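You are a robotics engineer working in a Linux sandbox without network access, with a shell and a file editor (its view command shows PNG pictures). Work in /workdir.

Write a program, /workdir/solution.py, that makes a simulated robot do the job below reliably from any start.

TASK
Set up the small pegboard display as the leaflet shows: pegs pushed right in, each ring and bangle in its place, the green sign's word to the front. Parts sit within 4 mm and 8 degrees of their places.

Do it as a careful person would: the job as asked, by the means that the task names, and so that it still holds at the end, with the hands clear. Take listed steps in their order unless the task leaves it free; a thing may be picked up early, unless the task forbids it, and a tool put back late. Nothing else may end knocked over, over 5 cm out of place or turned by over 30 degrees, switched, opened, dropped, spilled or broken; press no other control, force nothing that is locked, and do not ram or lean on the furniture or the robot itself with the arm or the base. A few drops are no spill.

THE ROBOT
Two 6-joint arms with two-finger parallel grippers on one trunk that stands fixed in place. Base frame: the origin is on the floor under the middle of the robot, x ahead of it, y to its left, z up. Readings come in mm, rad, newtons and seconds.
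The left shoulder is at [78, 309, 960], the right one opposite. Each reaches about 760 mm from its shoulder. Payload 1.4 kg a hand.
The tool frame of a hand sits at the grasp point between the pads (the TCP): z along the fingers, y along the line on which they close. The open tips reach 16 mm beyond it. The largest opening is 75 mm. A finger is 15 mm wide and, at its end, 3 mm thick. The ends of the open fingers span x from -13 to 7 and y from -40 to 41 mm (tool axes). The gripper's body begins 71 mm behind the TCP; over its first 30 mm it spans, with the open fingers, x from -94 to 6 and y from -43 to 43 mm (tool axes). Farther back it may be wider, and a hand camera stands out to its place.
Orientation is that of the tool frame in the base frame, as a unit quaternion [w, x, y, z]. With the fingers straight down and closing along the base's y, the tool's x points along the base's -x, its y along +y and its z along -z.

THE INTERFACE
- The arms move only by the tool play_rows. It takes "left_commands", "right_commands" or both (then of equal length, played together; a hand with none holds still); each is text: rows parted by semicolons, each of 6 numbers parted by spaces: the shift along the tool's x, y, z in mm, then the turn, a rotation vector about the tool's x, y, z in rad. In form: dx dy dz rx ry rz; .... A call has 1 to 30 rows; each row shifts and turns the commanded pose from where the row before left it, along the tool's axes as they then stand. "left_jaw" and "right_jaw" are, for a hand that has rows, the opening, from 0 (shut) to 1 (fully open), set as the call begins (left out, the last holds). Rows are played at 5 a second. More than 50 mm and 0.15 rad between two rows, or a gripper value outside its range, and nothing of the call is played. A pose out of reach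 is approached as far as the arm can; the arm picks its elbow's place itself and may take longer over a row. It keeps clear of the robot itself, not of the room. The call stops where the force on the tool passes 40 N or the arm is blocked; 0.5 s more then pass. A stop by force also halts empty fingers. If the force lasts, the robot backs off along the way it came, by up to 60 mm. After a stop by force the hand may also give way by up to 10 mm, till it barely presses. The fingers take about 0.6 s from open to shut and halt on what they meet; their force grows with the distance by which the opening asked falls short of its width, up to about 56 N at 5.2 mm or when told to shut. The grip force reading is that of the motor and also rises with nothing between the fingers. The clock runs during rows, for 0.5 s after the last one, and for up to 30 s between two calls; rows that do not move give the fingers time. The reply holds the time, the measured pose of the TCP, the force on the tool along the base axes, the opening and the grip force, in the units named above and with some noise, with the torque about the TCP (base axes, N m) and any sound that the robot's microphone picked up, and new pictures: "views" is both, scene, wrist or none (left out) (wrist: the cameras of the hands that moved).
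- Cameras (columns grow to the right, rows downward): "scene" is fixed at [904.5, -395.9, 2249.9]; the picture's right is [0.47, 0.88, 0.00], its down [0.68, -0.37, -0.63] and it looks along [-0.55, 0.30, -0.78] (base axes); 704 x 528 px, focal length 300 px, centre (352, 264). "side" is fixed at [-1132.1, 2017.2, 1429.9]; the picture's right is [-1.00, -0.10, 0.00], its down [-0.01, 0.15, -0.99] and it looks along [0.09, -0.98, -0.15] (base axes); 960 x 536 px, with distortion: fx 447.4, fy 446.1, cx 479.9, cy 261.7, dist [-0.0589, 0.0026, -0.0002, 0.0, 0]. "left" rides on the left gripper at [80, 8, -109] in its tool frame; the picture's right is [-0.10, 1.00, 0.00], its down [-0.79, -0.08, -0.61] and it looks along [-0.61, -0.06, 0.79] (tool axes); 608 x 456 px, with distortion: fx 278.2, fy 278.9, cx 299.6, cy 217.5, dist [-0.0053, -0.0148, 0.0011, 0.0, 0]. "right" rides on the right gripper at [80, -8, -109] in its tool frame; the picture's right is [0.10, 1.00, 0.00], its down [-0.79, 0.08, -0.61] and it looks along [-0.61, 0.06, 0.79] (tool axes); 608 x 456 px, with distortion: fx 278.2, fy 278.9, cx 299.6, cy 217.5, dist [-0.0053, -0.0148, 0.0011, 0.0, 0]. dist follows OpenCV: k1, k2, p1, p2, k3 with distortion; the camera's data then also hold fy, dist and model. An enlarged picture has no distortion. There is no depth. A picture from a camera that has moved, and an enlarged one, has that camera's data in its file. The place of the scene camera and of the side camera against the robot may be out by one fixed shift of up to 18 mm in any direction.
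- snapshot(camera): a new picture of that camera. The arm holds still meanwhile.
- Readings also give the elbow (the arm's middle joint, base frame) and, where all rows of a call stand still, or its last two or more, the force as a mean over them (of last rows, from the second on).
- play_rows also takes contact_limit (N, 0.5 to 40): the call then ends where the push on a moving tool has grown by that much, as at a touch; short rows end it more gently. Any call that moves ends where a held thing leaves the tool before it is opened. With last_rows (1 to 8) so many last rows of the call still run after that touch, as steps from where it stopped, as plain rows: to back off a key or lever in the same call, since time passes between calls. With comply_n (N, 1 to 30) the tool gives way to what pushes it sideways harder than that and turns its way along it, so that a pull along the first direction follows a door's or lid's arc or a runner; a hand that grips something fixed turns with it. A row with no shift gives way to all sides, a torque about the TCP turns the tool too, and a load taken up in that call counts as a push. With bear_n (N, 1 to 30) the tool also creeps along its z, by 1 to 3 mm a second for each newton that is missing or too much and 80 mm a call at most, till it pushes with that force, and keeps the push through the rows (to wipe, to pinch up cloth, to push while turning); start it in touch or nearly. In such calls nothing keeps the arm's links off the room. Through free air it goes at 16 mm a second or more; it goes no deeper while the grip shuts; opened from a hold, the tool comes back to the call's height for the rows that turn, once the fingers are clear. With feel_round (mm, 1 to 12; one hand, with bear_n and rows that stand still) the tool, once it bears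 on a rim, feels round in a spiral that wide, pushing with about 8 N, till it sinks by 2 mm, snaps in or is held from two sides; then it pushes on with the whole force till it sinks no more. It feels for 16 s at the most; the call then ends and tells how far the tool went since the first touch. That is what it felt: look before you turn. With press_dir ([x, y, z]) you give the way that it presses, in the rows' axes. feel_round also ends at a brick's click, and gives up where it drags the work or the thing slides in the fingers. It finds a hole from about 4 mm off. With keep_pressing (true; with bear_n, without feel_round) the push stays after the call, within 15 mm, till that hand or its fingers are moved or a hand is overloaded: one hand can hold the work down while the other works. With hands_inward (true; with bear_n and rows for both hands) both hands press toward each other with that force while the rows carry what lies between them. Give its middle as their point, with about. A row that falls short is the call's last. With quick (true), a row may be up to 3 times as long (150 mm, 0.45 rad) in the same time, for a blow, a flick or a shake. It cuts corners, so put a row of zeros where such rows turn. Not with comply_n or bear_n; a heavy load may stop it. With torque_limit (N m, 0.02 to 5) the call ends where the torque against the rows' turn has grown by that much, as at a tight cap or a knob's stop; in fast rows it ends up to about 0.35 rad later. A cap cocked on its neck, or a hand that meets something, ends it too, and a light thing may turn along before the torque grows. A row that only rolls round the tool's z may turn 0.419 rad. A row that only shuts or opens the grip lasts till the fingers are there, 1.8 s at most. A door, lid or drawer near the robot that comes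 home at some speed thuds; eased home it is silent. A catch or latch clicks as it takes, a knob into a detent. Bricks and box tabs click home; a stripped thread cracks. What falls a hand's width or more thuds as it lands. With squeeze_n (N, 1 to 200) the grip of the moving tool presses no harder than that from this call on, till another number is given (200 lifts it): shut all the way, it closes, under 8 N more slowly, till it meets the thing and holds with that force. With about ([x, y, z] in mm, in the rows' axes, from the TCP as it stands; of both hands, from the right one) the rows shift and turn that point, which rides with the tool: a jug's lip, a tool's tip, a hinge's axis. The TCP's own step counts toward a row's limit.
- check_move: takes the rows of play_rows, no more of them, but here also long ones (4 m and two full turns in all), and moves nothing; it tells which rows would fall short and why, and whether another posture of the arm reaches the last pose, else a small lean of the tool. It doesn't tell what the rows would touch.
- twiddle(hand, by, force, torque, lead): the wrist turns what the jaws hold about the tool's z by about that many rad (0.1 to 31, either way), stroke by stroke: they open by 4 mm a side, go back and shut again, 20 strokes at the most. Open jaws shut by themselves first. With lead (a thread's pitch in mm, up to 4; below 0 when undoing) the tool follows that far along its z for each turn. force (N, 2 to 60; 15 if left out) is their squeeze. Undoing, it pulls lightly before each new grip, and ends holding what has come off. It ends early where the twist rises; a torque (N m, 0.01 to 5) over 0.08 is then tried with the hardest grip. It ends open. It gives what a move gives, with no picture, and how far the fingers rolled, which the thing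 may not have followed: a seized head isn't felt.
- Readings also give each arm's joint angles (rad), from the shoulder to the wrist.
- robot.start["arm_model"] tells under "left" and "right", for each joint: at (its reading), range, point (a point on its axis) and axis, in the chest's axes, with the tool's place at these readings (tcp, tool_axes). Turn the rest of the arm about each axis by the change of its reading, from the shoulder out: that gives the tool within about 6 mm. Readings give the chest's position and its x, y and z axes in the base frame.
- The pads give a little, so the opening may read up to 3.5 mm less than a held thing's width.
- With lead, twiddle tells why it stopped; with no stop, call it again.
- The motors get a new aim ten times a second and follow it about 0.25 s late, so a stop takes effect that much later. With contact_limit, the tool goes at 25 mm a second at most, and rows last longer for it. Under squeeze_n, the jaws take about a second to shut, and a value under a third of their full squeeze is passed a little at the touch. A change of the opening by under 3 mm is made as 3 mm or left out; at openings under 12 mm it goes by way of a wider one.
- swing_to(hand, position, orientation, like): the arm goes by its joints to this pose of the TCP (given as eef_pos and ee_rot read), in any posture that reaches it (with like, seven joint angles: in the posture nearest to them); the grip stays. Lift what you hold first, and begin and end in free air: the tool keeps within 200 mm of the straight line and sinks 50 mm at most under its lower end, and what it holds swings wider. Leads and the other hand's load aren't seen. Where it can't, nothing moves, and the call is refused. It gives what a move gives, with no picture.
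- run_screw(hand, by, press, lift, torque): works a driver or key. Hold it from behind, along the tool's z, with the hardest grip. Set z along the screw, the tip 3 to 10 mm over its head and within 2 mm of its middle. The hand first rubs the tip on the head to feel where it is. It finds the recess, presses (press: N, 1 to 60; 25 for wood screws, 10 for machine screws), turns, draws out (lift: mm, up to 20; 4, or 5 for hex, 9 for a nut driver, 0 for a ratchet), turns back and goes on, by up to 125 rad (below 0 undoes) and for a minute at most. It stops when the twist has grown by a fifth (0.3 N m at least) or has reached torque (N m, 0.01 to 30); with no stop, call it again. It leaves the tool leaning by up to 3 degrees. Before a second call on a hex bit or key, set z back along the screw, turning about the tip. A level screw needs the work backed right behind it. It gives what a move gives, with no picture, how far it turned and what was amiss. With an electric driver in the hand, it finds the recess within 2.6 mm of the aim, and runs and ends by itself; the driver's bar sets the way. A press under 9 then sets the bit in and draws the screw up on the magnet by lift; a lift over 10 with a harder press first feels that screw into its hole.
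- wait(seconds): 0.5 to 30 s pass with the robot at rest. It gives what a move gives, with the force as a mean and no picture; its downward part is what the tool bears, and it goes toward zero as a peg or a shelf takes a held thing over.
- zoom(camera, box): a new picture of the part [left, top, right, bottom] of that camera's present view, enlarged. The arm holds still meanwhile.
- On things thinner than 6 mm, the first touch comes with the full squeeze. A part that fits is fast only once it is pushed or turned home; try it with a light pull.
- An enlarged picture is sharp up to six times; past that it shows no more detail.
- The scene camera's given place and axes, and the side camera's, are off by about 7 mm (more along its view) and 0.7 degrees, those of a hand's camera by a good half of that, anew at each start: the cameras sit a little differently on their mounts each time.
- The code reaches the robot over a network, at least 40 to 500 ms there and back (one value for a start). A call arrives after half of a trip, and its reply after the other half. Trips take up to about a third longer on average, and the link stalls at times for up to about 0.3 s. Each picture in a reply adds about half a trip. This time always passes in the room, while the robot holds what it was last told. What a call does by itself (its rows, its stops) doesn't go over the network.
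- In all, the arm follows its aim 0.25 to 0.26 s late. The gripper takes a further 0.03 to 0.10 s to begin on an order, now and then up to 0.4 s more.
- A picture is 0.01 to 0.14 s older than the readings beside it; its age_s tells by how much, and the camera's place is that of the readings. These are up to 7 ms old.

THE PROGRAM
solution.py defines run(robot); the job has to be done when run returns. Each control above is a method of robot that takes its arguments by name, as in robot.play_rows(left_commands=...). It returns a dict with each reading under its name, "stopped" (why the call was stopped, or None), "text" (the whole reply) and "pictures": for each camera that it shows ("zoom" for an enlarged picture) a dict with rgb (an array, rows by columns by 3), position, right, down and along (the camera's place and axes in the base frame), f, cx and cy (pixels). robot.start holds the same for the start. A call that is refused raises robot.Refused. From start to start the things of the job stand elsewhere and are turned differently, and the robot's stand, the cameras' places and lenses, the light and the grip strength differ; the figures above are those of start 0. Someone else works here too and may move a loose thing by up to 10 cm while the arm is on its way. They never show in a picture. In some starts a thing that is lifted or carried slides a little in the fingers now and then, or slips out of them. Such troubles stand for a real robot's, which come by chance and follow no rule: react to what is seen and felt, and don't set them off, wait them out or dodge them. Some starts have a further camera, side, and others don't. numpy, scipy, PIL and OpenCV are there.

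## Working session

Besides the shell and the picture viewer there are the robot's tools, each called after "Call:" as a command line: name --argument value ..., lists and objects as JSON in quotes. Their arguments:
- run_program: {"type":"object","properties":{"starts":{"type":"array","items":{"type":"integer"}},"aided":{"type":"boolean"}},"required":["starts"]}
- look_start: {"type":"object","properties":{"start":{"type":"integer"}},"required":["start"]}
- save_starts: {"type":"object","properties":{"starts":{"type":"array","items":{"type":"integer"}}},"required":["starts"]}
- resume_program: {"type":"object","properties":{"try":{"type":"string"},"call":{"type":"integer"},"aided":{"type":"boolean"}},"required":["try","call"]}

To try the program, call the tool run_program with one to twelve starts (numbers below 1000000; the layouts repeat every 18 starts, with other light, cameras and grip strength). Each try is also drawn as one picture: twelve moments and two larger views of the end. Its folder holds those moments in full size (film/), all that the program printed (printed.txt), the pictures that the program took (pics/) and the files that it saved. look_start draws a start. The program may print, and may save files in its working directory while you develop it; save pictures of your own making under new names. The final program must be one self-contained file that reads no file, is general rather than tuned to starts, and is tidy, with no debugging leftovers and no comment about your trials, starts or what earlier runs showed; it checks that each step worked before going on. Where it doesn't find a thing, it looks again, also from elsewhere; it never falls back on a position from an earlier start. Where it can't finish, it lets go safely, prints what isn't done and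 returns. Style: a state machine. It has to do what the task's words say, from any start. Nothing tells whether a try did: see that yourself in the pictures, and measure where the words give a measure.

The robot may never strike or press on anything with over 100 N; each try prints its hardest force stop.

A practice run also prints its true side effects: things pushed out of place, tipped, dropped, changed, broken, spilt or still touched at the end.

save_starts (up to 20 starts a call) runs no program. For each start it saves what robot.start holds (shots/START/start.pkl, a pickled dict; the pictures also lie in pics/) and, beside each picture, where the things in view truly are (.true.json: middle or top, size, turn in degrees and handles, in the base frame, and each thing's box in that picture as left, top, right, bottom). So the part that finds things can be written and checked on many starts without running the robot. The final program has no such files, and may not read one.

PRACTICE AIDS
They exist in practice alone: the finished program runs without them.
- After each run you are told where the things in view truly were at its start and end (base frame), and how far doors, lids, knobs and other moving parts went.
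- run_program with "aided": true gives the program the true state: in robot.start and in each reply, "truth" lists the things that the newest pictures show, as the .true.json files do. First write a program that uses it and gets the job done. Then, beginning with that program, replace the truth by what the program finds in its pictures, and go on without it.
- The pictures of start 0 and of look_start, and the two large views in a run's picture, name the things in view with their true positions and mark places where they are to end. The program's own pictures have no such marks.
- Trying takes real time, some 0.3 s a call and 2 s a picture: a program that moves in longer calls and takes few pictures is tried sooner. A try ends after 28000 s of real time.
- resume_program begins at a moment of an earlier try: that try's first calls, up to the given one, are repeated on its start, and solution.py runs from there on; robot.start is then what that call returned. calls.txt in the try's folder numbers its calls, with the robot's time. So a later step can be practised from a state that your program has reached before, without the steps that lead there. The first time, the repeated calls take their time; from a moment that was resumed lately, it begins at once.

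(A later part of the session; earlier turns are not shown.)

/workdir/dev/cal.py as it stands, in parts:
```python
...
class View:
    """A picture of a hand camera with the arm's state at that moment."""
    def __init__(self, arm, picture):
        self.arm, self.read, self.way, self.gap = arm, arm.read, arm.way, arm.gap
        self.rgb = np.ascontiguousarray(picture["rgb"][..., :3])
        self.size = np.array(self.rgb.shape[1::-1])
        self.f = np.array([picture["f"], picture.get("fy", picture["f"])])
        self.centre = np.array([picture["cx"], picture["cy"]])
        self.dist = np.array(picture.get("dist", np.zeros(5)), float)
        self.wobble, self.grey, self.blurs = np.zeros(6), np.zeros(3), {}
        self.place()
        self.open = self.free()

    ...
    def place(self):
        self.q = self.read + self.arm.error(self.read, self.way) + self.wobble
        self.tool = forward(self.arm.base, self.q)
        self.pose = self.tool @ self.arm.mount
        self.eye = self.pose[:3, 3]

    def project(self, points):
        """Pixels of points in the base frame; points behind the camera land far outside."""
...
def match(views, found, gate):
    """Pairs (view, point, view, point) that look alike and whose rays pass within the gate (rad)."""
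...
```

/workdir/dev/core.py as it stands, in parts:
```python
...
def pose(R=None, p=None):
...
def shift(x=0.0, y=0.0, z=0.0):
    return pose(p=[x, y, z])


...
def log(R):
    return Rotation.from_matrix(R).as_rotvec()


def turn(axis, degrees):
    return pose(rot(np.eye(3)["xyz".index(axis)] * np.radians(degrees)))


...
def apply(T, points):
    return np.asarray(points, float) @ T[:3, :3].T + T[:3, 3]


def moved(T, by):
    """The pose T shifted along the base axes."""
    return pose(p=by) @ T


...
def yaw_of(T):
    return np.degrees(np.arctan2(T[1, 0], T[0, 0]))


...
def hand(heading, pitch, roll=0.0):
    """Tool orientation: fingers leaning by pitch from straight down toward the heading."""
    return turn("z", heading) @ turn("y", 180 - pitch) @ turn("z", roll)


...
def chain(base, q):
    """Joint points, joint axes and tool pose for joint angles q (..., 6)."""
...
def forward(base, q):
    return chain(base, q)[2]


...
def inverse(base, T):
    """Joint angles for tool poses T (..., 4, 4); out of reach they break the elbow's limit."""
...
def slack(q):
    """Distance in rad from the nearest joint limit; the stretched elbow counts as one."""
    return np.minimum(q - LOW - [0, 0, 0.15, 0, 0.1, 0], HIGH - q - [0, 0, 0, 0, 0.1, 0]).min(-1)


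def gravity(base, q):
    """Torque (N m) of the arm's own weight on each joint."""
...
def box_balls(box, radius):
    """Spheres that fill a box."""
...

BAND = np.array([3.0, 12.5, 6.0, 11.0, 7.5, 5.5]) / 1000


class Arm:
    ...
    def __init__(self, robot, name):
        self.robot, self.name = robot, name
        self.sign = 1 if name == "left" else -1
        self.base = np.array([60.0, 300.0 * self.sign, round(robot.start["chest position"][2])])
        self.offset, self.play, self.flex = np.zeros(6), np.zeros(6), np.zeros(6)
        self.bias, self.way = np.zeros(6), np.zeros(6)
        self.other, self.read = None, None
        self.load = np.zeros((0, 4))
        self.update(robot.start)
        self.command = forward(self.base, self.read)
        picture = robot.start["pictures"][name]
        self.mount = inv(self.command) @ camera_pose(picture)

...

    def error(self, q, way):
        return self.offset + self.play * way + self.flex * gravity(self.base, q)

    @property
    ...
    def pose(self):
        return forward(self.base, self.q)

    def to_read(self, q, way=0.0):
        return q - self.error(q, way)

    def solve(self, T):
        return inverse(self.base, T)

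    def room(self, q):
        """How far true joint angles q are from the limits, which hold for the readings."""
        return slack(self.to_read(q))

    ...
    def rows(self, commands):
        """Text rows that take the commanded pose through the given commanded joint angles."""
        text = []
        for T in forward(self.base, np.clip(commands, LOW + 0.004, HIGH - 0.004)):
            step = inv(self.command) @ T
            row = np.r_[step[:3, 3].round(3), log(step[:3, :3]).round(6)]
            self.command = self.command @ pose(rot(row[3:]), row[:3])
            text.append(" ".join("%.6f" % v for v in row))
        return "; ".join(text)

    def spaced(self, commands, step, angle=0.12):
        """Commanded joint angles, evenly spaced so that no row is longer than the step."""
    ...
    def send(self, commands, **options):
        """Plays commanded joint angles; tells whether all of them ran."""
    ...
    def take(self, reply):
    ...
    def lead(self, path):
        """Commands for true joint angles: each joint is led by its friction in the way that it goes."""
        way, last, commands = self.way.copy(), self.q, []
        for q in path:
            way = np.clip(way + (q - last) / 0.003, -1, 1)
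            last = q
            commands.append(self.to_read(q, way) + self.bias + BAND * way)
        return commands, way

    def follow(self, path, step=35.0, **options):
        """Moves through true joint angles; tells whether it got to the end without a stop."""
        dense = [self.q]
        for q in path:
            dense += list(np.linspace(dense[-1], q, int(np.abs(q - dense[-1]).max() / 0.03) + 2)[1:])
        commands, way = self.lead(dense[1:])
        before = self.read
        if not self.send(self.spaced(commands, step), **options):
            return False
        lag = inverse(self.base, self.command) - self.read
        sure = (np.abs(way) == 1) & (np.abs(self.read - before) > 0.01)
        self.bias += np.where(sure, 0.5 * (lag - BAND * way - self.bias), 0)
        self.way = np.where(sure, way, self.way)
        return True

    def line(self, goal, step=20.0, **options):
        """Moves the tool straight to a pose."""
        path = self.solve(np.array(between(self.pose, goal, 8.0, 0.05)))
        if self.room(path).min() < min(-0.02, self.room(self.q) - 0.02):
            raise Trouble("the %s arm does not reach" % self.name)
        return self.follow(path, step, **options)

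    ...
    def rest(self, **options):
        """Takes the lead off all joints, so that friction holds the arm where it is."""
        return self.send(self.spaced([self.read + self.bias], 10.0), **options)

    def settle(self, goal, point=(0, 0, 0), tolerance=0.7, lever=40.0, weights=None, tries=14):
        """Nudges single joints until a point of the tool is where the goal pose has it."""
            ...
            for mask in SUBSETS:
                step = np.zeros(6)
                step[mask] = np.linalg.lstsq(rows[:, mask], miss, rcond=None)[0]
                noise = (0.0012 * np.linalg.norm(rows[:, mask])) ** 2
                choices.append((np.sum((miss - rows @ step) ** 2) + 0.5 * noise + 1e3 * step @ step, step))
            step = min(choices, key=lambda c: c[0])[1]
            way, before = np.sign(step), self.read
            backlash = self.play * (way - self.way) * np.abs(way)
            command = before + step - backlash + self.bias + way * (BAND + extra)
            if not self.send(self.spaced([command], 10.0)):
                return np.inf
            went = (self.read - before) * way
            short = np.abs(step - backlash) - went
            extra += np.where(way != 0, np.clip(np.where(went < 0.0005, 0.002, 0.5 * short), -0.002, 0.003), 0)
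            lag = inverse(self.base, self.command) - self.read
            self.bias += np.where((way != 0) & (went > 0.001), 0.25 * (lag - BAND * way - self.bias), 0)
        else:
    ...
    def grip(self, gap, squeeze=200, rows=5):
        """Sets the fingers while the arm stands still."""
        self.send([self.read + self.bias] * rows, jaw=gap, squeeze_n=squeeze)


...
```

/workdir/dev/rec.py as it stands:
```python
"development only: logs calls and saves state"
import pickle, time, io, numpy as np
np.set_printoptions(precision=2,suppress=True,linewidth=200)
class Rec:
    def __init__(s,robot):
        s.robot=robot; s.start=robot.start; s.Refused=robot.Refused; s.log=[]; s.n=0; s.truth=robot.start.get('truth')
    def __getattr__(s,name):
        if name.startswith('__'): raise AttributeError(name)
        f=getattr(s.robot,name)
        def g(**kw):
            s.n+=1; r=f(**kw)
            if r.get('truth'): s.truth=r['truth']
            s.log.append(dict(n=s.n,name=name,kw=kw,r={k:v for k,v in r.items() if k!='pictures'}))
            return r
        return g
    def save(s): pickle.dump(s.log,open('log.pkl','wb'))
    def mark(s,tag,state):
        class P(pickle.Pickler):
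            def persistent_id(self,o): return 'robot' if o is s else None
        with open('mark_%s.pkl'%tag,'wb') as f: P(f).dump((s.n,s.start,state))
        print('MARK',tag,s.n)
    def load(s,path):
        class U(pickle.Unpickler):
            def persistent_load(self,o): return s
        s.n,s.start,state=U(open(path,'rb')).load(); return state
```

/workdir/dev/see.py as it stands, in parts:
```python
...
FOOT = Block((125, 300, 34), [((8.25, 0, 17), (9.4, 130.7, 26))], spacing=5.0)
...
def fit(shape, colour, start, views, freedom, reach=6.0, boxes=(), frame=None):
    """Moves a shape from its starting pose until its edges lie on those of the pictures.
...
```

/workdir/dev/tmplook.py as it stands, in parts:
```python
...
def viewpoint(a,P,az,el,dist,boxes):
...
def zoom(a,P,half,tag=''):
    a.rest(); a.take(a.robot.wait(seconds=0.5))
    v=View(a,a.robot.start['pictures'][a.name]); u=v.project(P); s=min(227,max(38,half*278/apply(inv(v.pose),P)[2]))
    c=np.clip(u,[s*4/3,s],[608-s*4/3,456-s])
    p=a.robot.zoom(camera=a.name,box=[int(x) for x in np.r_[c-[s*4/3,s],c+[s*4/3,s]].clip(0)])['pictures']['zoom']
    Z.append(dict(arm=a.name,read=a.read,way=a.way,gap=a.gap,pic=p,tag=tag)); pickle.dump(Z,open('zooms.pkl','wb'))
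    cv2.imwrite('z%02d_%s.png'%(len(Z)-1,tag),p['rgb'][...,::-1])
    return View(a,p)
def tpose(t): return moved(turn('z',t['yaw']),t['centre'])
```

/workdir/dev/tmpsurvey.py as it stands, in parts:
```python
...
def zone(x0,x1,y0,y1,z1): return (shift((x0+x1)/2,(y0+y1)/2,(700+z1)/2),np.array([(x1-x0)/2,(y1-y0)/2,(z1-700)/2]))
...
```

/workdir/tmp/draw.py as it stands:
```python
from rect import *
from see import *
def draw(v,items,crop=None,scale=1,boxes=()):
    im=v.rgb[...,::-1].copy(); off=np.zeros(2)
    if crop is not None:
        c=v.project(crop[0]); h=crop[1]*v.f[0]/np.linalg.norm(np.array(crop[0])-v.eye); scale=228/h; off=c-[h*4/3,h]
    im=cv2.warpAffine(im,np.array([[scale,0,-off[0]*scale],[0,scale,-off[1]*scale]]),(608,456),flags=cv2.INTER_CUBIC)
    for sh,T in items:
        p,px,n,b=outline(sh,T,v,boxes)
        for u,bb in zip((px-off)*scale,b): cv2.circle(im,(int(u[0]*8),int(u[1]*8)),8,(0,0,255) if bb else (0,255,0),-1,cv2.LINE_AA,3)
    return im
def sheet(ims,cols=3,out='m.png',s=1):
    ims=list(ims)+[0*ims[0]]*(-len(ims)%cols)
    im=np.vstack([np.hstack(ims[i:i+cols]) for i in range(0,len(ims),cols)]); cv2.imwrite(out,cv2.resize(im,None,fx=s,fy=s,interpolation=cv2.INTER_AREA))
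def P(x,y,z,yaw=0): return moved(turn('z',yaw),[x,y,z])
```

View /workdir/tmp/m.png

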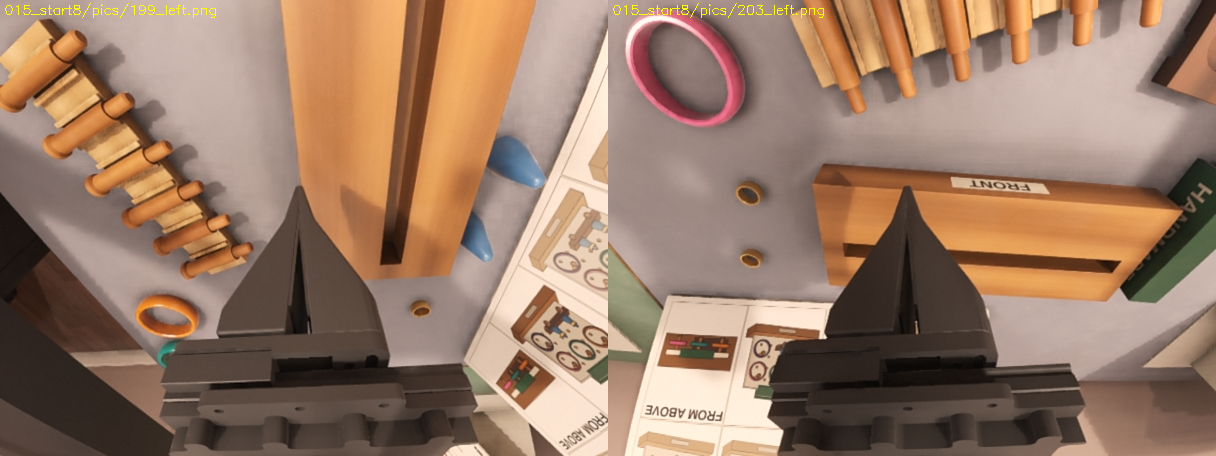

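View /workdir/runs/015_start8/film.png

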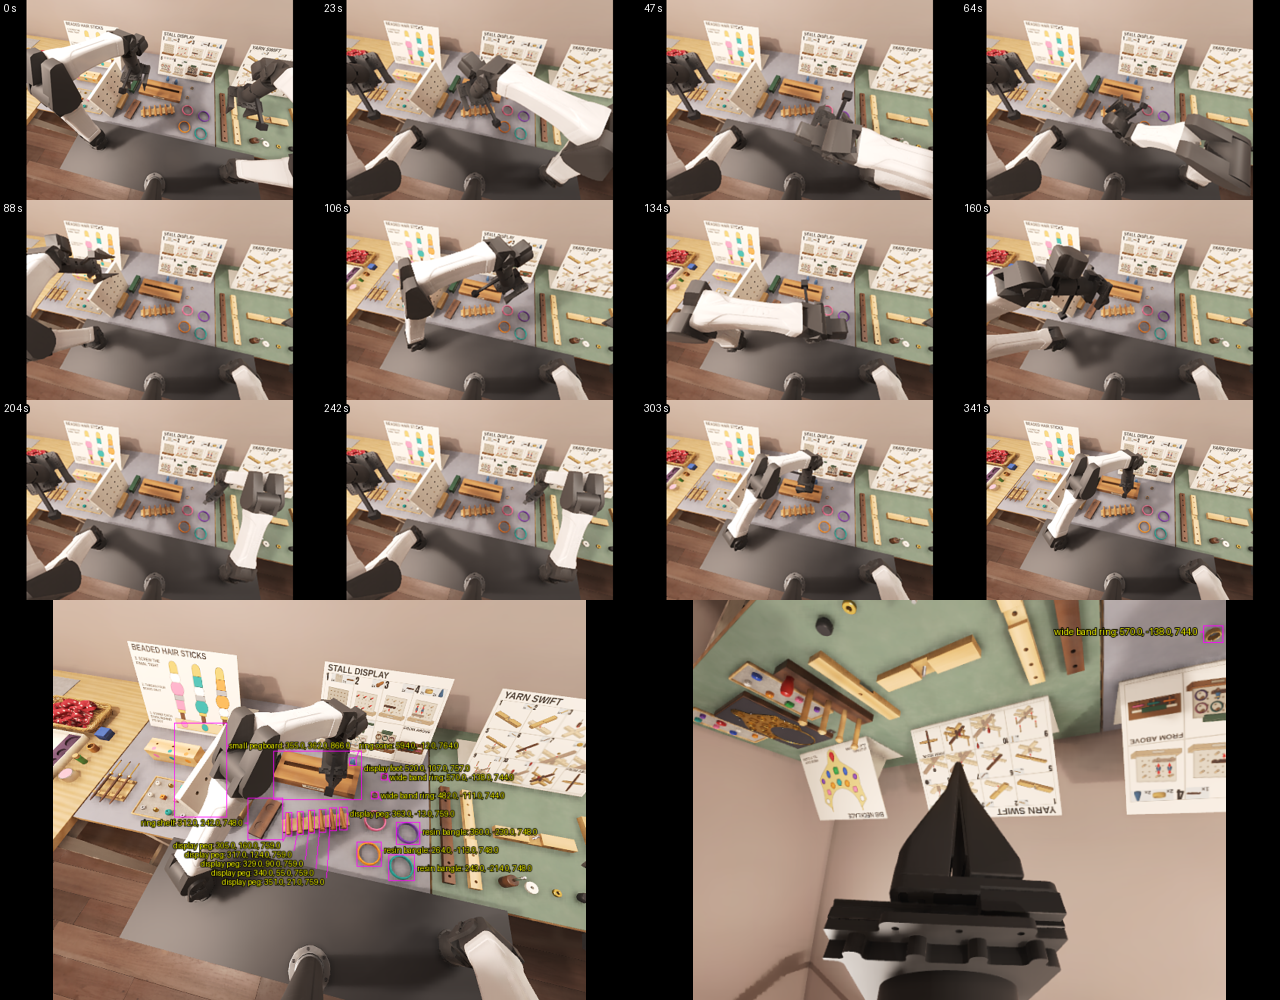

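```bash
cd /workdir; python - <<'E'
import cv2,numpy as np
ims=[cv2.imread('runs/015_start8/film/%s.png'%n) for n in('09_242s','10_303s','11_341s')]
print(ims[0].shape); h,w=ims[0].shape[:2]
cv2.imwrite('tmp/m.png',np.hstack([cv2.resize(i[int(h*.3):int(h*.6),int(w*.38):int(w*.68)],(500,375),interpolation=cv2.INTER_CUBIC) for i in ims]))
E
```

```text
(400, 640, 3)
```

View /workdir/tmp/m.png

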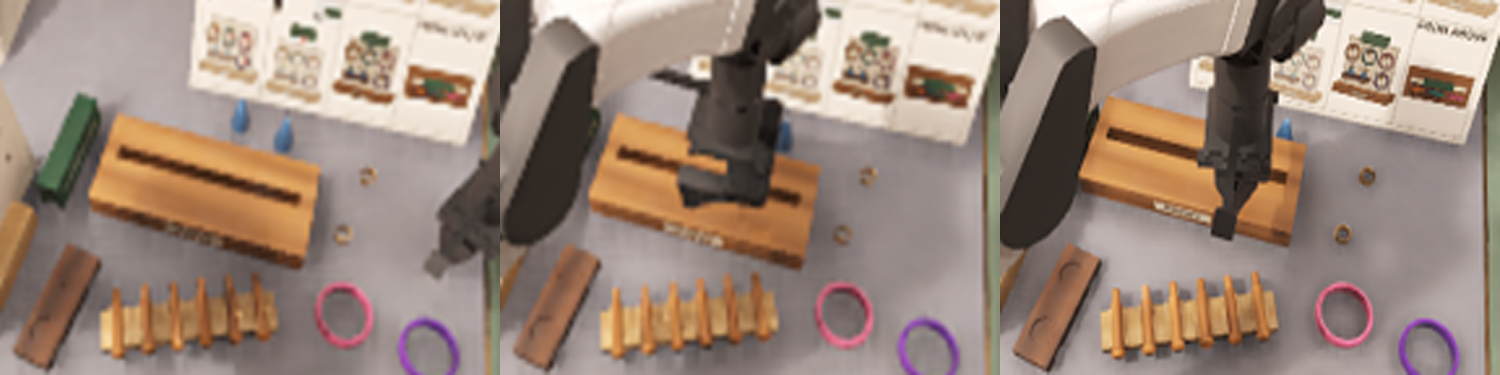

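```bash
cd /workdir; python - <<'E'
import pickle
L=pickle.load(open('runs/015_start8/log.pkl','rb'))
for l in L:
    if 144<=l['n']<=156:
        r=l['r']; print(l['n'],r['clock'],r['left_eef_pos'],r['left_force'],r['left_finger_gap'],r['left_gripper_force'],[x for x in r['text'].split('\n') if not x.startswith(('clock','left','right','chest','head'))],[t['centre'] for t in r.get('truth',[]) if 'foot' in t['name']])
E
```

```text
144 297.3 [223.0, 412.1, 1085.9] [0.1, -1.0, 0.0] 75.0 0.0 [] [[494.0, 85.0, 757.0]]
145 303.0 [467.2, 94.9, 850.1] [-3.0, 3.5, 1.7] 75.0 0.1 [] [[494.0, 85.0, 757.0]]
146 305.0 [471.6, 90.6, 795.9] [1.0, -0.8, 0.9] 75.0 0.0 [] [[515.0, 107.0, 757.0]]
147 306.1 [468.7, 92.7, 796.0] [-6.9, 3.6, 0.1] 75.0 0.1 [] [[515.0, 107.0, 757.0]]
148 307.3 [471.4, 91.2, 790.7] [0.2, -0.9, 9.7] 74.8 0.1 [] [[515.0, 107.0, 757.0]]
149 309.7 [470.0, 91.8, 791.3] [-0.7, 0.9, 2.8] 0.0 39.1 [] [[520.0, 107.0, 757.0]]
150 310.9 [469.6, 91.8, 791.2] [-1.0, -0.4, 3.2] 0.0 39.9 [] [[520.0, 107.0, 757.0]]
151 312.6 [469.6, 91.9, 791.2] [-0.9, 0.1, 3.3] 0.0 39.3 [] [[520.0, 107.0, 757.0]]
152 314.6 [469.5, 91.8, 791.5] [-1.7, 1.6, 0.1] 0.0 39.3 [] [[520.0, 107.0, 757.0]]
153 316.4 [469.6, 91.8, 791.5] [-1.8, 0.5, 0.4] 0.0 39.7 [] [[520.0, 107.0, 757.0]]
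154 318.6 [467.7, 92.8, 794.0] [-1.4, 0.3, -1.1] 0.0 39.9 [] [[520.0, 107.0, 757.0]]
155 320.4 [467.8, 92.7, 794.2] [-0.6, 1.5, -1.2] 0.0 39.3 [] [[520.0, 107.0, 757.0]]
156 322.6 [466.9, 93.5, 804.6] [0.4, -1.1, -1.7] 0.0 40.2 [] [[520.0, 107.0, 757.0]]
```

```bash
cd /workdir
python - <<'E'
import re
s=open('dev/core.py').read()
s=s.replace('''BAND = np.array([3.0, 12.5, 6.0, 11.0, 7.5, 5.5]) / 1000
''','''BAND = np.array([3.0, 12.5, 6.0, 11.0, 7.5, 5.5]) / 1000
STIFFNESS = np.array([80.0, 80.0, 80.0, 10.0, 10.0, 10.0])
''')
s=s.replace('''        self.load = np.zeros((0, 4))
        self.update''','''        self.load, self.forces = np.zeros((0, 4)), {}
        self.update''')
s=s.replace('''    def error(self, q, way):
        return self.offset + self.play * way + self.flex * gravity(self.base, q)
''','''    def effort(self, q):
        """Joint torques (N m) for the forces that the tool is to exert: (point of the tool, force) by name."""
        points, axes, T = chain(self.base, q)
        torque = np.zeros(np.shape(q))
        for point, force in self.forces.values():
            torque += (np.cross((T[..., :3, :3] @ point + T[..., :3, 3])[..., None, :] - points, force) * axes).sum(-1)
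        return torque / 1000

    def error(self, q, way, effort=None):
        effort = self.effort(q) if effort is None else effort
        return self.offset + self.play * way + self.flex * (gravity(self.base, q) - effort)

    def aim(self, read):
        """The command under which the joints stay at these readings."""
        return read + self.bias + self.effort(read) / STIFFNESS

    @property
    def lag(self):
        """How far the command lies beyond what holds the joints where they are."""
        return inverse(self.base, self.command) - self.aim(self.read)
''')
s=s.replace('''            commands.append(self.to_read(q, way) + self.bias + BAND * way)''','''            commands.append(self.aim(self.to_read(q, way)) + BAND * way)''')
s=s.replace('''        lag = inverse(self.base, self.command) - self.read
        sure = (np.abs(way) == 1) & (np.abs(self.read - before) > 0.01)
        self.bias += np.where(sure, 0.5 * (lag - BAND * way - self.bias), 0)
''','''        sure = (np.abs(way) == 1) & (np.abs(self.read - before) > 0.01)
        self.bias += np.where(sure, learn * (self.lag - BAND * way), 0)
''')
s=s.replace("def follow(self, path, step=35.0, **options):","def follow(self, path, step=35.0, learn=0.5, **options):")
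s=s.replace("return self.send(self.spaced([self.read + self.bias], 10.0), **options)","return self.send(self.spaced([self.aim(self.read)], 10.0), **options)")
s=s.replace("command = before + step - backlash + self.bias + way * (BAND + extra)","command = self.aim(before + step - backlash) + way * (BAND + extra)")
s=s.replace('''            lag = inverse(self.base, self.command) - self.read
            self.bias += np.where((way != 0) & (went > 0.001), 0.25 * (lag - BAND * way - self.bias), 0)''','''            self.bias += np.where((way != 0) & (went > 0.001), 0.25 * (self.lag - BAND * way), 0)''')
s=s.replace("self.send([self.read + self.bias] * rows, jaw=gap, squeeze_n=squeeze)","self.send(list(self.spaced([self.aim(self.read)], 10.0)) + [self.aim(self.read)] * rows, jaw=gap, squeeze_n=squeeze)")
# stop handling
s=s.replace('''        text = []
        for T in forward''','''        text, self.played = [], [self.command]
        for T in forward''')
s=s.replace('''            text.append(" ".join("%.6f" % v for v in row))''','''            self.played.append(self.command)
            text.append(" ".join("%.6f" % v for v in row))''')
open('dev/core.py','w').write(s)
s=open('dev/cal.py').read()
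s=s.replace("        self.rgb = np.ascontiguousarray","        self.effort = arm.effort(arm.read)\n        self.rgb = np.ascontiguousarray")
s=s.replace("self.arm.error(self.read, self.way) + self.wobble","self.arm.error(self.read, self.way, self.effort) + self.wobble")
open('dev/cal.py','w').write(s)
E
grep -h -i -E "stopped|reach" runs/*/printed.txt | sed 's/[0-9.]\+/N/g' | sort | uniq -c | sort -rn | head -20; python - <<'E'
import pickle,glob,re,collections
c=collections.Counter()
for f in glob.glob('/workdir/runs/*/log.pkl'):
    for l in pickle.load(open(f,'rb')):
        if l.get('name')=='check_move': continue
        for x in l['r'].get('text','').split('\n'):
            if not re.match(r'(clock|left_|right_|chest|head)',x): c[re.sub(r'-?[\d.]+','N',x)[:260]]+=1
for k,v in c.most_common(30): print(v,k)
E
```

```text
      8   !! None ['right hand out of reach, approached as far as the arm can: row N (row N: joint N at its end (N is at the shoulder); short by N mm and N rad)']
      2 stopped in row N (right hand): the force on the tool changed by as much as was asked; the commanded pose now lies on the row's line, as far along as the tool got
      2     raise Trouble("the %s arm does not reach" % selfNname)
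      1 stopped in row N (left hand): the force on the tool changed by as much as was asked; the commanded pose now lies on the row's line, as far along as the tool got
      1 right hand would fall short: row N (row N: the arm is stretched; short by N mm and N rad; no clear posture reaches the last pose from here)
      1 right N False stopped in row N (right hand): the force on the tool changed by as much as was asked; the commanded pose now lies on the row's line, as far along as the tool got tip N [-N -N  -N]
      1 right N False stopped in row N (right hand): the force on the tool changed by as much as was asked; the commanded pose now lies on the row's line, as far along as the tool got tip N [ N  N -N]
      1 left N False stopped in row N (left hand): the force on the tool changed by as much as was asked; the commanded pose now lies on the row's line, as far along as the tool got tip N [ N -N -N]
      1 coreNTrouble: the right arm was stopped on its way
      1 coreNTrouble: the right arm does not reach
      1 coreNTrouble: the left arm does not reach
      1   !! None ['left hand out of reach, approached as far as the arm can: row N (row N: joint N at its end (N is at the shoulder); short by N mm and N rad)']
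      1     raise Trouble("the %s arm was stopped on its way" % selfNname)
635 right joints allow a turn about the tool's z of: [N, N]
244 left joints allow a turn about the tool's z of: [N, N]
102 N times; it has an f, cx and cy of its own
74 taken
9 right hand out of reach, approached as far as the arm can: row N (row N: joint N at its end (N is at the shoulder); short by N mm and N rad)
4 right hand out of reach, approached as far as the arm can: row N (row N: the arm would meet the other arm; short by N mm and N rad)
2 stopped in row N (right hand): the force on the tool changed by as much as was asked; the commanded pose now lies on the row's line, as far along as the tool got
1 stopped in row N (left hand): the force on the tool changed by as much as was asked; the commanded pose now lies on the row's line, as far along as the tool got
1 right hand out of reach, approached as far as the arm can: row N (row N: the arm would meet the robot's body; short by N mm and N rad)
```

```bash
cd /workdir; cat > dev/tmpx.py <<'E'
import sys; sys.path.insert(0,'/workdir/tmp')
from rec import *
from tmplook import *
from see import *
from draw import draw,sheet
def snap(a):
    a.rest(); a.take(a.robot.wait(seconds=0.5)); return View(a,a.robot.snapshot(camera=a.name)['pictures'][a.name])
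def close(a,P,half):
    a.rest(); a.take(a.robot.wait(seconds=0.5))
    v=View(a,a.robot.start['pictures'][a.name]); u=v.project(P); s=min(227,max(38,half*278/apply(inv(v.pose),P)[2]))
    c=np.clip(u,[s*4/3,s],[608-s*4/3,456-s])
    return View(a,a.robot.zoom(camera=a.name,box=[int(x) for x in np.r_[c-[s*4/3,s],c+[s*4/3,s]].clip(0)])['pictures']['zoom'])
NO=[0]
def show(v,items,tag):
    cv2.imwrite('v%02d_%s.png'%(NO[0],tag),draw(v,items)); NO[0]+=1
def extra(r): return [x for x in r['text'].split('\n') if not x.startswith(('clock','left','right','chest','head'))]
def tru(robot,n,k=0): return [t for t in robot.truth if t['name']==n][k]
def desc(T): return '%s yaw %.2f up %s'%(T[:3,3],yaw_of(T),T[:3,2]*57.3)
E
cat > solution.py <<'E'
import sys,re; sys.path.insert(0,'/workdir/dev')
from tmpx import *
def run(robot):
  robot=Rec(robot); A,V=robot.load('/workdir/runs/014_start8/mark_cal.pkl'); O={}
  for a in A.values(): a.forces={}
  for v in V: v.effort=np.zeros(6)
  try:
    B=[zone(130,1200,-1000,1000,795),(tpose(tru(robot,'small pegboard')),np.array([140,25,125.]))]
    F=fit(FOOT,None,moved(turn('z',-3),[494,85,754]),V,(10,10,5,1,1,3),10).pose; off=F[:3,3]-tru(robot,'display foot')['centre']
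    a=A['left']
    def grasp(F):
        G=F@shift(-32,0,12)@hand(-90,0); return max([G,G@turn('z',180)],key=lambda g:a.room(a.solve(g)))
    G=grasp(F); a.go(moved(G,[0,0,80]),B)
    T=forward(a.base,a.read); w=Rotation.from_matrix(T[:3,:3]).as_quat()[[3,0,1,2]]; t0=a.reply['clock']
    r=robot.swing_to(hand='left',position=(T[:3,3]+[0,0,10]).tolist(),orientation=w.tolist()); a.take(r); a.command=moved(T,[0,0,10]); print('swing',r['clock']-t0,extra(r),a.lag*1000,a.bias*1000)
    a.line(moved(G,[0,0,30])); print(a.lag*1000)
    v=snap(a); t=tru(robot,'display foot'); F=moved(turn('z',t['yaw']+90),t['centre']+off)
    f=fit(FOOT,None,F,[v],(10,10,.5,.1,.1,3),6); F=f.pose; show(v,[(FOOT,F)],'foot'); print(desc(F),f.support); G=grasp(F)
    a.line(moved(G,[0,0,25])); print(a.settle(moved(G,[0,0,25]),tolerance=1.5)); a.line(G); a.grip(0,rows=8); print('gap',a.gap,a.reply['left_gripper_force'])
    G=a.pose
    for dz in (10,20,30,45,60,80):
        a.line(moved(G,[0,0,dz]),learn=0); a.take(robot.wait(seconds=1)); print(dz,a.pose[:3,3]-G[:3,3],a.force,a.reply['left_wrist_torque'],a.lag*1000,a.gap)
    v=snap(a); show(v,[(FOOT,a.pose@inv(G)@F)],'held')
    a.line(moved(G,[0,-60,75])); q=a.q.copy(); q[5]-=np.sign(q[5])*np.radians(45); a.follow([q]); print(tru(robot,'display foot'))
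    a.line(moved(a.pose,[0,0,-55])); a.bias*=0; a.rest(); a.grip(75); a.line(moved(a.pose,[0,0,80]))
  finally:
    robot.save(); pickle.dump(O,open('O.pkl','wb'))
E
```

```text
(no output)
```

Call:
resume_program --try "014_start8" --call 100 --aided true

```text
start 8: the program crashed; ended at 206 s after 24 calls; force stops 0; side effects: show foot is still touched; picture: runs/016_start8/film.png
truly, at the start (base frame, mm): display foot middle [494.0, 85.0, 757.0], turned -93.0 degrees; small pegboard middle [355.0, 362.0, 866.0], turned -5.0 degrees; display peg middle [305.0, 160.0, 759.0], turned -72.0 degrees; display peg middle [317.0, 124.0, 759.0], turned -72.0 degrees; display peg middle [329.0, 90.0, 759.0], turned -72.0 degrees; display peg middle [340.0, 55.0, 759.0], turned -72.0 degrees; display peg middle [351.0, 21.0, 759.0], turned -72.0 degrees; display peg middle [363.0, -13.0, 759.0], turned -72.0 degrees; ring shelf middle [312.0, 242.0, 748.0], turned -12.0 degrees; ring cone middle [610.0, 55.0, 764.0], turned -52.0 degrees; wide band ring middle [570.0, -138.0, 744.0], turned -96.0 degrees; ring cone middle [594.0, -12.0, 764.0], turned -1.0 degrees; wide band ring middle [482.0, -111.0, 744.0], turned 74.0 degrees; resin bangle middle [360.0, -230.0, 748.0], turned -83.0 degrees; resin bangle middle [264.0, -113.0, 748.0], turned -82.0 degrees; resin bangle middle [243.0, -214.0, 748.0], turned -97.0 degrees
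truly, at the end (base frame, mm): display foot middle [494.0, 108.0, 788.0], turned -93.0 degrees; small pegboard middle [355.0, 362.0, 866.0], turned -5.0 degrees; display peg middle [305.0, 160.0, 759.0], turned -72.0 degrees; display peg middle [317.0, 124.0, 759.0], turned -72.0 degrees; display peg middle [329.0, 90.0, 759.0], turned -72.0 degrees; display peg middle [340.0, 55.0, 759.0], turned -72.0 degrees; display peg middle [351.0, 21.0, 759.0], turned -72.0 degrees; display peg middle [363.0, -13.0, 759.0], turned -72.0 degrees; ring shelf middle [312.0, 242.0, 748.0], turned -12.0 degrees; ring cone middle [610.0, 55.0, 764.0], turned -52.0 degrees; wide band ring middle [570.0, -138.0, 744.0], turned -96.0 degrees; ring cone middle [594.0, -12.0, 764.0], turned -1.0 degrees; wide band ring middle [482.0, -111.0, 744.0], turned 74.0 degrees; resin bangle middle [360.0, -230.0, 748.0], turned -83.0 degrees; resin bangle middle [264.0, -113.0, 748.0], turned -82.0 degrees; resin bangle middle [243.0, -214.0, 748.0], turned -97.0 degrees
swing 1.0 [] [ -3.66 -11.13  -6.77  20.07  -3.45  -0.14] [ 1.9   6.49 -5.68 -7.73  0.59  1.8 ]
[-4.66  8.38  9.47 -6.19 -5.07  5.54]
[528.52  97.05 754.1 ] yaw -3.38 up [ 0.02  0.03 57.3 ] 0.8571428571428571
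0.643138724345972
gap 61.2 53.3
10 [-0.51  0.09  0.53] [ 0.1  -0.21 -5.13] [0.11, -0.03, -0.01] [  1.29 -30.22 -12.63  30.52   0.99   0.18] 61.2
20 [-2.25  0.67  2.01] [ 0.67 -0.35 -6.44] [0.07, -0.07, -0.02] [  0.34 -44.48 -20.6   42.55  -5.61   0.41] 61.2
30 [-8.21  3.05  4.68] [ 0.78 -0.48 -8.16] [0.03, 0.1, 0.02] [  0.94 -54.82 -31.03  35.79 -14.64  -1.48] 61.2
45 [-12.48   4.73  16.06] [ 5.19 -3.05 -8.27] [0.07, 0.22, 0.02] [  0.12 -63.63 -28.46  17.15 -24.13  -1.07] 61.2
60 [-12.64   2.55  30.24] [ 2.47 -1.13 -8.84] [0.02, 0.19, -0.01] [ -0.52 -61.63 -33.57  21.3  -36.72  -1.75] 61.2
80 [-11.74   1.08  49.97] [ 0.42 -0.37 -8.68] [0.01, 0.24, -0.01] [ -1.73 -68.39 -21.19  11.77 -40.75  -3.16] 61.2
Traceback (most recent call last):
  File "solution.py", line 24, in run
    a.line(moved(G,[0,-60,75])); q=a.q.copy(); q[5]-=np.sign(q[5])*np.radians(45); a.follow([q]); print(tru(robot,'display foot'))
    ~~~~~~^^^^^^^^^^^^^^^^^^^^^
  File "/workdir/dev/core.py", line 426, in line
    raise Trouble("the %s arm does not reach" % self.name)
core.Trouble: the left arm does not reach
```

```bash
cd /workdir; python - <<'E'
s=open('solution.py').read()
i=s.index("    for dz in (10"); j=s.index("  finally")
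s=s[:i]+'''    a.forces['weight']=(apply(inv(G),F[:3,3]),np.array([0,0,7.3]))
    for dz in (10,30,65):
        a.line(moved(G,[0,0,dz]),learn=0); a.take(robot.wait(seconds=1)); print(dz,a.pose[:3,3]-G[:3,3],a.force,a.reply['left_wrist_torque'],a.lag*1000,a.gap,tru(robot,'display foot'))
    q=a.solve(moved(G,[-30,15,70])); a.follow([q]); H=a.pose
    a.follow([a.solve(H@turn('z',-k)) for k in range(5,171,5)]); print(tru(robot,'display foot'))
    a.line(moved(a.pose,[0,0,-70])); a.forces={}; a.rest(); a.grip(75); a.line(moved(a.pose,[0,0,60]))
'''+s[j:]
s=s.replace("    G=grasp(F); a.go","    a.grip(75); G=grasp(F); a.go")
open('solution.py','w').write(s)
E
```

```text
(no output)
```

Call:
resume_program --try "014_start8" --call 100 --aided true

```text
start 8: the program ran to its end; ended at 218 s after 30 calls; force stops 0; side effects: none; picture: runs/017_start8/film.png
truly, at the start (base frame, mm): display foot middle [494.0, 85.0, 757.0], turned -93.0 degrees; small pegboard middle [355.0, 362.0, 866.0], turned -5.0 degrees; display peg middle [305.0, 160.0, 759.0], turned -72.0 degrees; display peg middle [317.0, 124.0, 759.0], turned -72.0 degrees; display peg middle [329.0, 90.0, 759.0], turned -72.0 degrees; display peg middle [340.0, 55.0, 759.0], turned -72.0 degrees; display peg middle [351.0, 21.0, 759.0], turned -72.0 degrees; display peg middle [363.0, -13.0, 759.0], turned -72.0 degrees; ring shelf middle [312.0, 242.0, 748.0], turned -12.0 degrees; ring cone middle [610.0, 55.0, 764.0], turned -52.0 degrees; wide band ring middle [570.0, -138.0, 744.0], turned -96.0 degrees; ring cone middle [594.0, -12.0, 764.0], turned -1.0 degrees; wide band ring middle [482.0, -111.0, 744.0], turned 74.0 degrees; resin bangle middle [360.0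, -230.0, 748.0], turned -83.0 degrees; resin bangle middle [264.0, -113.0, 748.0], turned -82.0 degrees; resin bangle middle [243.0, -214.0, 748.0], turned -97.0 degrees
truly, at the end (base frame, mm): display foot middle [424.0, 133.0, 792.0], turned 77.0 degrees; small pegboard middle [355.0, 362.0, 866.0], turned -5.0 degrees; display peg middle [305.0, 160.0, 759.0], turned -72.0 degrees; display peg middle [317.0, 124.0, 759.0], turned -72.0 degrees; display peg middle [329.0, 89.0, 759.0], turned -72.0 degrees; display peg middle [340.0, 55.0, 759.0], turned -72.0 degrees; display peg middle [351.0, 21.0, 759.0], turned -72.0 degrees; display peg middle [363.0, -13.0, 759.0], turned -72.0 degrees; ring shelf middle [312.0, 242.0, 748.0], turned -12.0 degrees; ring cone middle [610.0, 55.0, 764.0], turned -52.0 degrees; wide band ring middle [570.0, -138.0, 744.0], turned -96.0 degrees; ring cone middle [594.0, -12.0, 764.0], turned -1.0 degrees; wide band ring middle [482.0, -111.0, 744.0], turned 74.0 degrees; resin bangle middle [360.0, -230.0, 748.0], turned -83.0 degrees; resin bangle middle [264.0, -113.0, 748.0], turned -82.0 degrees; resin bangle middle [243.0, -214.0, 748.0], turned -97.0 degrees
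swing 1.0999999999999943 [] [ -3.64 -13.05  -5.97  14.92  -2.54  -4.84] [ 2.31  6.71 -1.64 -7.98  0.59  4.84]
[ -6.58   5.84  17.34 -14.97  -3.66   4.99]
[528.26  96.98 753.81] yaw -3.33 up [ 0.03  0.03 57.3 ] 0.8487394957983193
0.4224991385178854
gap 61.4 52.9
10 [-1.58  1.57  6.44] [ 3.2  -2.15 -8.7 ] [0.03, 0.23, 0.07] [  0.9  -22.02  -3.84   3.3    3.07  -0.44] 61.4 {'name': 'display foot', 'centre': [513.0, 109.0, 764.0], 'size': [300.0, 125.0, 34.0], 'yaw': -93.0, 'tilt': 1, 'foot_top_z': [746.0, 783.0]}
30 [-2.94  2.98 24.71] [ 1.69 -1.04 -9.22] [0.03, 0.18, 0.03] [ -0.73 -19.92 -16.1    7.7    2.75  -0.07] 61.4 {'name': 'display foot', 'centre': [512.0, 110.0, 782.0], 'size': [300.0, 125.0, 34.0], 'yaw': -93.0, 'tilt': 1, 'foot_top_z': [764.0, 801.0]}
65 [-1.2   1.76 62.39] [ 4.14 -2.44 -7.91] [0.04, 0.18, 0.02] [ -2.17 -18.67  -4.73   5.9    2.96   0.04] 61.4 {'name': 'display foot', 'centre': [514.0, 109.0, 820.0], 'size': [300.0, 125.0, 34.0], 'yaw': -93.0, 'tilt': 0, 'foot_top_z': [803.0, 838.0]}
{'name': 'display foot', 'centre': [423.0, 133.0, 823.0], 'size': [300.0, 125.0, 34.0], 'yaw': 77.0, 'tilt': 1, 'foot_top_z': [804.0, 842.0]}
```

```bash
cd /workdir
cat > solution.py <<'E'
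import sys,re; sys.path.insert(0,'/workdir/dev')
from tmpx import *
def centred(G,T,normal):
    "pose in the tool frame of a flat thing squeezed between the pads"
    H=inv(G)@T; n=H[:3,normal]*np.sign(H[1,normal]); R=rot(np.cross(n,[0,1,0])); H=pose(R)@H
    H[1,3]=0; return H
def about(p,T): return pose(p=p)@T@pose(p=-np.array(p,float))
def run(robot):
  robot=Rec(robot); A,V=robot.load('/workdir/runs/014_start8/mark_cal.pkl'); O={}
  for a in A.values(): a.forces={}
  for v in V: v.effort=np.zeros(6)
  try:
    F=fit(FOOT,None,moved(turn('z',-3),[494,85,754]),V,(10,10,5,1,1,3),10).pose; off=F[:3,3]-tru(robot,'display foot')['centre']
    def guess(n,dy,k=0): t=tru(robot,n,k); return moved(turn('z',t['yaw']+dy),t['centre']+off)
    f=fit(BOARD,None,guess('small pegboard',90),V,(10,10,5,2,2,3),10); Bd=f.pose; print(desc(Bd),f.support,f.spread)
    sheet([draw(V[i],[(BOARD,Bd)]) for i in(2,6,8,12,13,16)],out='board.png')
    B=[zone(130,1200,-1000,1000,795),(Bd,BOARD.half)]
    a=A['left']; r=A['right']
    G=Bd@shift(0,0,117.5-14)@hand(-90,30); print(a.solve(G))
    a.grip(60); a.go(G@shift(0,0,-60),B); a.line(G@shift(0,0,-42)); v=snap(a)
    f=fit(BOARD,None,Bd,[v],(5,5,.3,.1,.1,1),4); show(v,[(BOARD,f.pose)],'board'); print(desc(f.pose),f.support,f.spread,tru(robot,'small pegboard')); Bd=f.pose
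    G=Bd@shift(0,0,117.5-14)@hand(-90,30)
    a.line(G); print(a.settle(G,tolerance=1.5)); a.grip(0,rows=8); print('gap',a.gap,a.reply['left_gripper_force'])
    G=a.pose; H=centred(G,Bd,0); a.forces['weight']=(H[:3,3],np.array([0,0,5.0])); a.load=box_balls((H,BOARD.half),15)
    for dz in (10,25,60):
        a.line(moved(G,[0,0,dz]),step=8,learn=0); a.take(robot.wait(seconds=1)); print(dz,a.pose[:3,3]-G[:3,3],a.force,a.reply['left_wrist_torque'],a.lag*1000,a.gap,tru(robot,'small pegboard'))
    robot.mark('lifted',(A,V,F,H,off))
    a.line(moved(G,[0,0,75]))
    goal=F@shift(8.25,0,17-26+117.5); B=[zone(130,1200,-1000,1000,790)]
    a.go(moved(goal,[0,0,75])@inv(H),B,step=25,upright=H[:3,2],margin=8); a.line(moved(goal,[0,0,45])@inv(H))
    print(desc(a.pose@H),tru(robot,'small pegboard'),tru(robot,'display foot'),a.lag*1000,a.bias*1000,a.force)
    B+=[(a.pose@H,BOARD.half)]; vs=[]
    for az,el,d in((80,25,300),(20,25,330)):
        q=viewpoint(r,apply(F,[8,-40,30]),az,el,d,B); r.go(q,B); vs.append(close(r,apply(F,[8,-40,50]),130))
    F=guess('display foot',90); f=fit(FOOT,None,F,vs,(5,5,1,.2,.2,2),4,[(a.pose@H,BOARD.half)]); F=f.pose; print(desc(F),f.support,f.spread)
    f=fit(BOARD,None,a.pose@H,vs,(5,5,5,2,2,2),4); print(desc(f.pose),f.support,f.spread)
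    for v in vs: show(v,[(FOOT,F),(BOARD,f.pose)],'hover')
    robot.mark('hover',(A,V,F,H,off,inv(a.pose)@f.pose))
  finally:
    robot.save(); pickle.dump(O,open('O.pkl','wb'))
E
```

```text
(no output)
```

Call:
resume_program --try "014_start8" --call 100 --aided true

```text
start 8: the program crashed; ended at 191 s after 16 calls; force stops 0; side effects: show board is still touched; picture: runs/018_start8/film.png
truly, at the start (base frame, mm): display foot middle [494.0, 85.0, 757.0], turned -93.0 degrees; small pegboard middle [355.0, 362.0, 866.0], turned -5.0 degrees; display peg middle [305.0, 160.0, 759.0], turned -72.0 degrees; display peg middle [317.0, 124.0, 759.0], turned -72.0 degrees; display peg middle [329.0, 90.0, 759.0], turned -72.0 degrees; display peg middle [340.0, 55.0, 759.0], turned -72.0 degrees; display peg middle [351.0, 21.0, 759.0], turned -72.0 degrees; display peg middle [363.0, -13.0, 759.0], turned -72.0 degrees; ring shelf middle [312.0, 242.0, 748.0], turned -12.0 degrees; ring cone middle [610.0, 55.0, 764.0], turned -52.0 degrees; wide band ring middle [570.0, -138.0, 744.0], turned -96.0 degrees; ring cone middle [594.0, -12.0, 764.0], turned -1.0 degrees; wide band ring middle [482.0, -111.0, 744.0], turned 74.0 degrees; resin bangle middle [360.0, -230.0, 748.0], turned -83.0 degrees; resin bangle middle [264.0, -113.0, 748.0], turned -82.0 degrees; resin bangle middle [243.0, -214.0, 748.0], turned -97.0 degrees
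truly, at the end (base frame, mm): display foot middle [494.0, 85.0, 757.0], turned -93.0 degrees; small pegboard middle [351.0, 361.0, 939.0], turned -5.0 degrees; display peg middle [305.0, 160.0, 759.0], turned -72.0 degrees; display peg middle [317.0, 124.0, 759.0], turned -72.0 degrees; display peg middle [329.0, 90.0, 759.0], turned -72.0 degrees; display peg middle [340.0, 55.0, 759.0], turned -72.0 degrees; display peg middle [351.0, 21.0, 759.0], turned -72.0 degrees; display peg middle [363.0, -13.0, 759.0], turned -72.0 degrees; ring shelf middle [312.0, 242.0, 748.0], turned -12.0 degrees; ring cone middle [610.0, 55.0, 764.0], turned -52.0 degrees; wide band ring middle [570.0, -138.0, 744.0], turned -96.0 degrees; ring cone middle [594.0, -12.0, 764.0], turned -1.0 degrees; wide band ring middle [482.0, -111.0, 744.0], turned 74.0 degrees; resin bangle middle [360.0, -230.0, 748.0], turned -83.0 degrees; resin bangle middle [264.0, -113.0, 748.0], turned -82.0 degrees; resin bangle middle [243.0, -214.0, 748.0], turned -97.0 degrees
[371.88 353.67 862.97] yaw 84.49 up [ 0.92  4.98 57.08] 0.8786747550163323 [0.12 0.09 0.12 0.06 0.07 0.07]
[ 0.29 -0.08  1.99  0.77  1.83  0.3 ]
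[370.23 352.41 862.93] yaw 84.28 up [ 0.94  5.26 57.05] 0.9163763066202091 [0.1  3.06 0.28 0.1  0.06 0.07] {'name': 'small pegboard', 'centre': [355.0, 362.0, 866.0], 'size': [260.0, 18.0, 235.0], 'yaw': -5.0, 'tilt': 5, 'foot_top_z': [748.0, 983.0]}
1.2465436110740655
gap 17.9 53.2
10 [-2.15 -0.5   7.01] [ 0.21  0.44 -6.68] [0.07, -0.08, -0.02] [ -1.58  -8.42 -17.27  11.57  -1.24  -4.58] 17.9 {'name': 'small pegboard', 'centre': [352.0, 361.0, 873.0], 'size': [260.0, 18.0, 235.0], 'yaw': -5.0, 'tilt': 5, 'foot_top_z': [754.0, 992.0]}
25 [-2.68 -0.73 22.89] [ 0.15  0.48 -6.71] [0.11, -0.05, -0.02] [  0.89  -3.58 -19.62  12.15   6.47  -4.54] 17.9 {'name': 'small pegboard', 'centre': [351.0, 361.0, 889.0], 'size': [260.0, 18.0, 235.0], 'yaw': -5.0, 'tilt': 5, 'foot_top_z': [770.0, 1007.0]}
60 [-2.25 -0.61 57.64] [-2.91 -0.73 -7.11] [0.07, -0.05, -0.03] [ 1.13  8.82 -8.63 -1.35  6.49 -4.79] 17.9 {'name': 'small pegboard', 'centre': [350.0, 361.0, 923.0], 'size': [260.0, 18.0, 235.0], 'yaw': -5.0, 'tilt': 5, 'foot_top_z': [803.0, 1043.0]}
MARK lifted 115
Traceback (most recent call last):
  File "solution.py", line 30, in run
    a.go(moved(goal,[0,0,75])@inv(H),B,step=25,upright=H[:3,2],margin=8); a.line(moved(goal,[0,0,45])@inv(H))
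    ~~~~^^^^^^^^^^^^^^^^^^^^^^^^^^^^^^^^^^^^^^^^^^^^^^^^^^^^^^^^^^^^^^^^
  File "/workdir/dev/core.py", line 433, in go
    raise Trouble("the %s arm does not reach" % self.name)
core.Trouble: the left arm does not reach
```

```bash
cd /workdir
cd tmp; cat > reach1.py <<'E'
from draw import *
base=np.array([60,300,960.])
for yaw in(-10,0,15,30):
  print('yaw',yaw,' max foot x by y (cols: pitch,offset)')
  for y in(-100,-50,0,50,100):
    o=[]
    for p,off in((30,0),(45,0),(45,30),(60,0),(60,30),(65,40)):
        xs=np.arange(380,760,5)
        T=np.array([P(x,y,757,yaw)@shift(8.25,off,-9+235-14+40)@hand(-90,p) for x in xs]); ok=slack(inverse(base,T))>0.03
        o.append(xs[ok].max() if ok.any() else 0)
    print('  ',y,np.array(o))
for x,y,yaw in((355,362,-5),(411,299,-1),(653,291,-4),(643,222,-9),(555,430,-2),(484,414,-18)):
    print(x,y,[p for p in range(0,75,5) if slack(inverse(base,np.array([P(x,y,866+dz,yaw+90)@shift(0,20,103)@hand(-90,p) for dz in(0,70)]))).min()>0.03])
E
python reach1.py
```

```text
yaw -10  max foot x by y (cols: pitch,offset)
   -100 [  0 410 425 465 470 485]
   -50 [390 440 445 480 480 495]
   0 [415 460 460 490 490 495]
   50 [430 465 455 490 475 470]
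   100 [435 455 435 465 430 395]
yaw 0  max foot x by y (cols: pitch,offset)
   -100 [  0 440 460 500 515 535]
   -50 [410 470 480 520 530 545]
   0 [440 490 495 530 535 550]
   50 [460 500 505 535 535 545]
   100 [470 505 500 535 530 530]
yaw 15  max foot x by y (cols: pitch,offset)
   -100 [390 475 500 545 565 595]
   -50 [430 505 525 570 585 610]
   0 [465 525 545 585 595 620]
   50 [485 540 555 590 600 620]
   100 [505 550 560 595 600 615]
yaw 30  max foot x by y (cols: pitch,offset)
   -100 [405 500 530 580 605 635]
   -50 [450 530 560 605 630 655]
   0 [480 555 580 620 645 670]
   50 [505 575 595 635 655 680]
   100 [525 585 600 640 660 680]
355 362 [5, 10, 15, 20, 25, 30, 35, 40, 45, 50, 55, 60, 65, 70]
411 299 [10, 15, 20, 25, 30, 35, 40, 45, 50, 55, 60, 65, 70]
653 291 [45, 50, 55, 60, 65, 70]
643 222 [45, 50, 55, 60, 65, 70]
555 430 [30, 35, 40, 45, 50, 55, 60, 65, 70]
484 414 [20, 25, 30, 35, 40, 45, 50, 55, 60, 65, 70]
```

```bash
cd /workdir
sed -i 's/G=Bd@shift(0,0,117.5-14)@hand(-90,30)/G=Bd@shift(0,20,117.5-14)@hand(-90,55)/g; s/np.array(\[0,0,5.0\])/np.array([0,0,5.7])/; s/moved(goal,\[0,0,75\])/moved(goal,[0,0,60])/' solution.py
sed -i 's/a.go(G@shift(0,0,-60),B); a.line(G@shift(0,0,-42))/a.go(moved(G,[0,0,55]),B); a.line(moved(G,[0,0,35]))/' solution.py
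```

```text
(no output)
```

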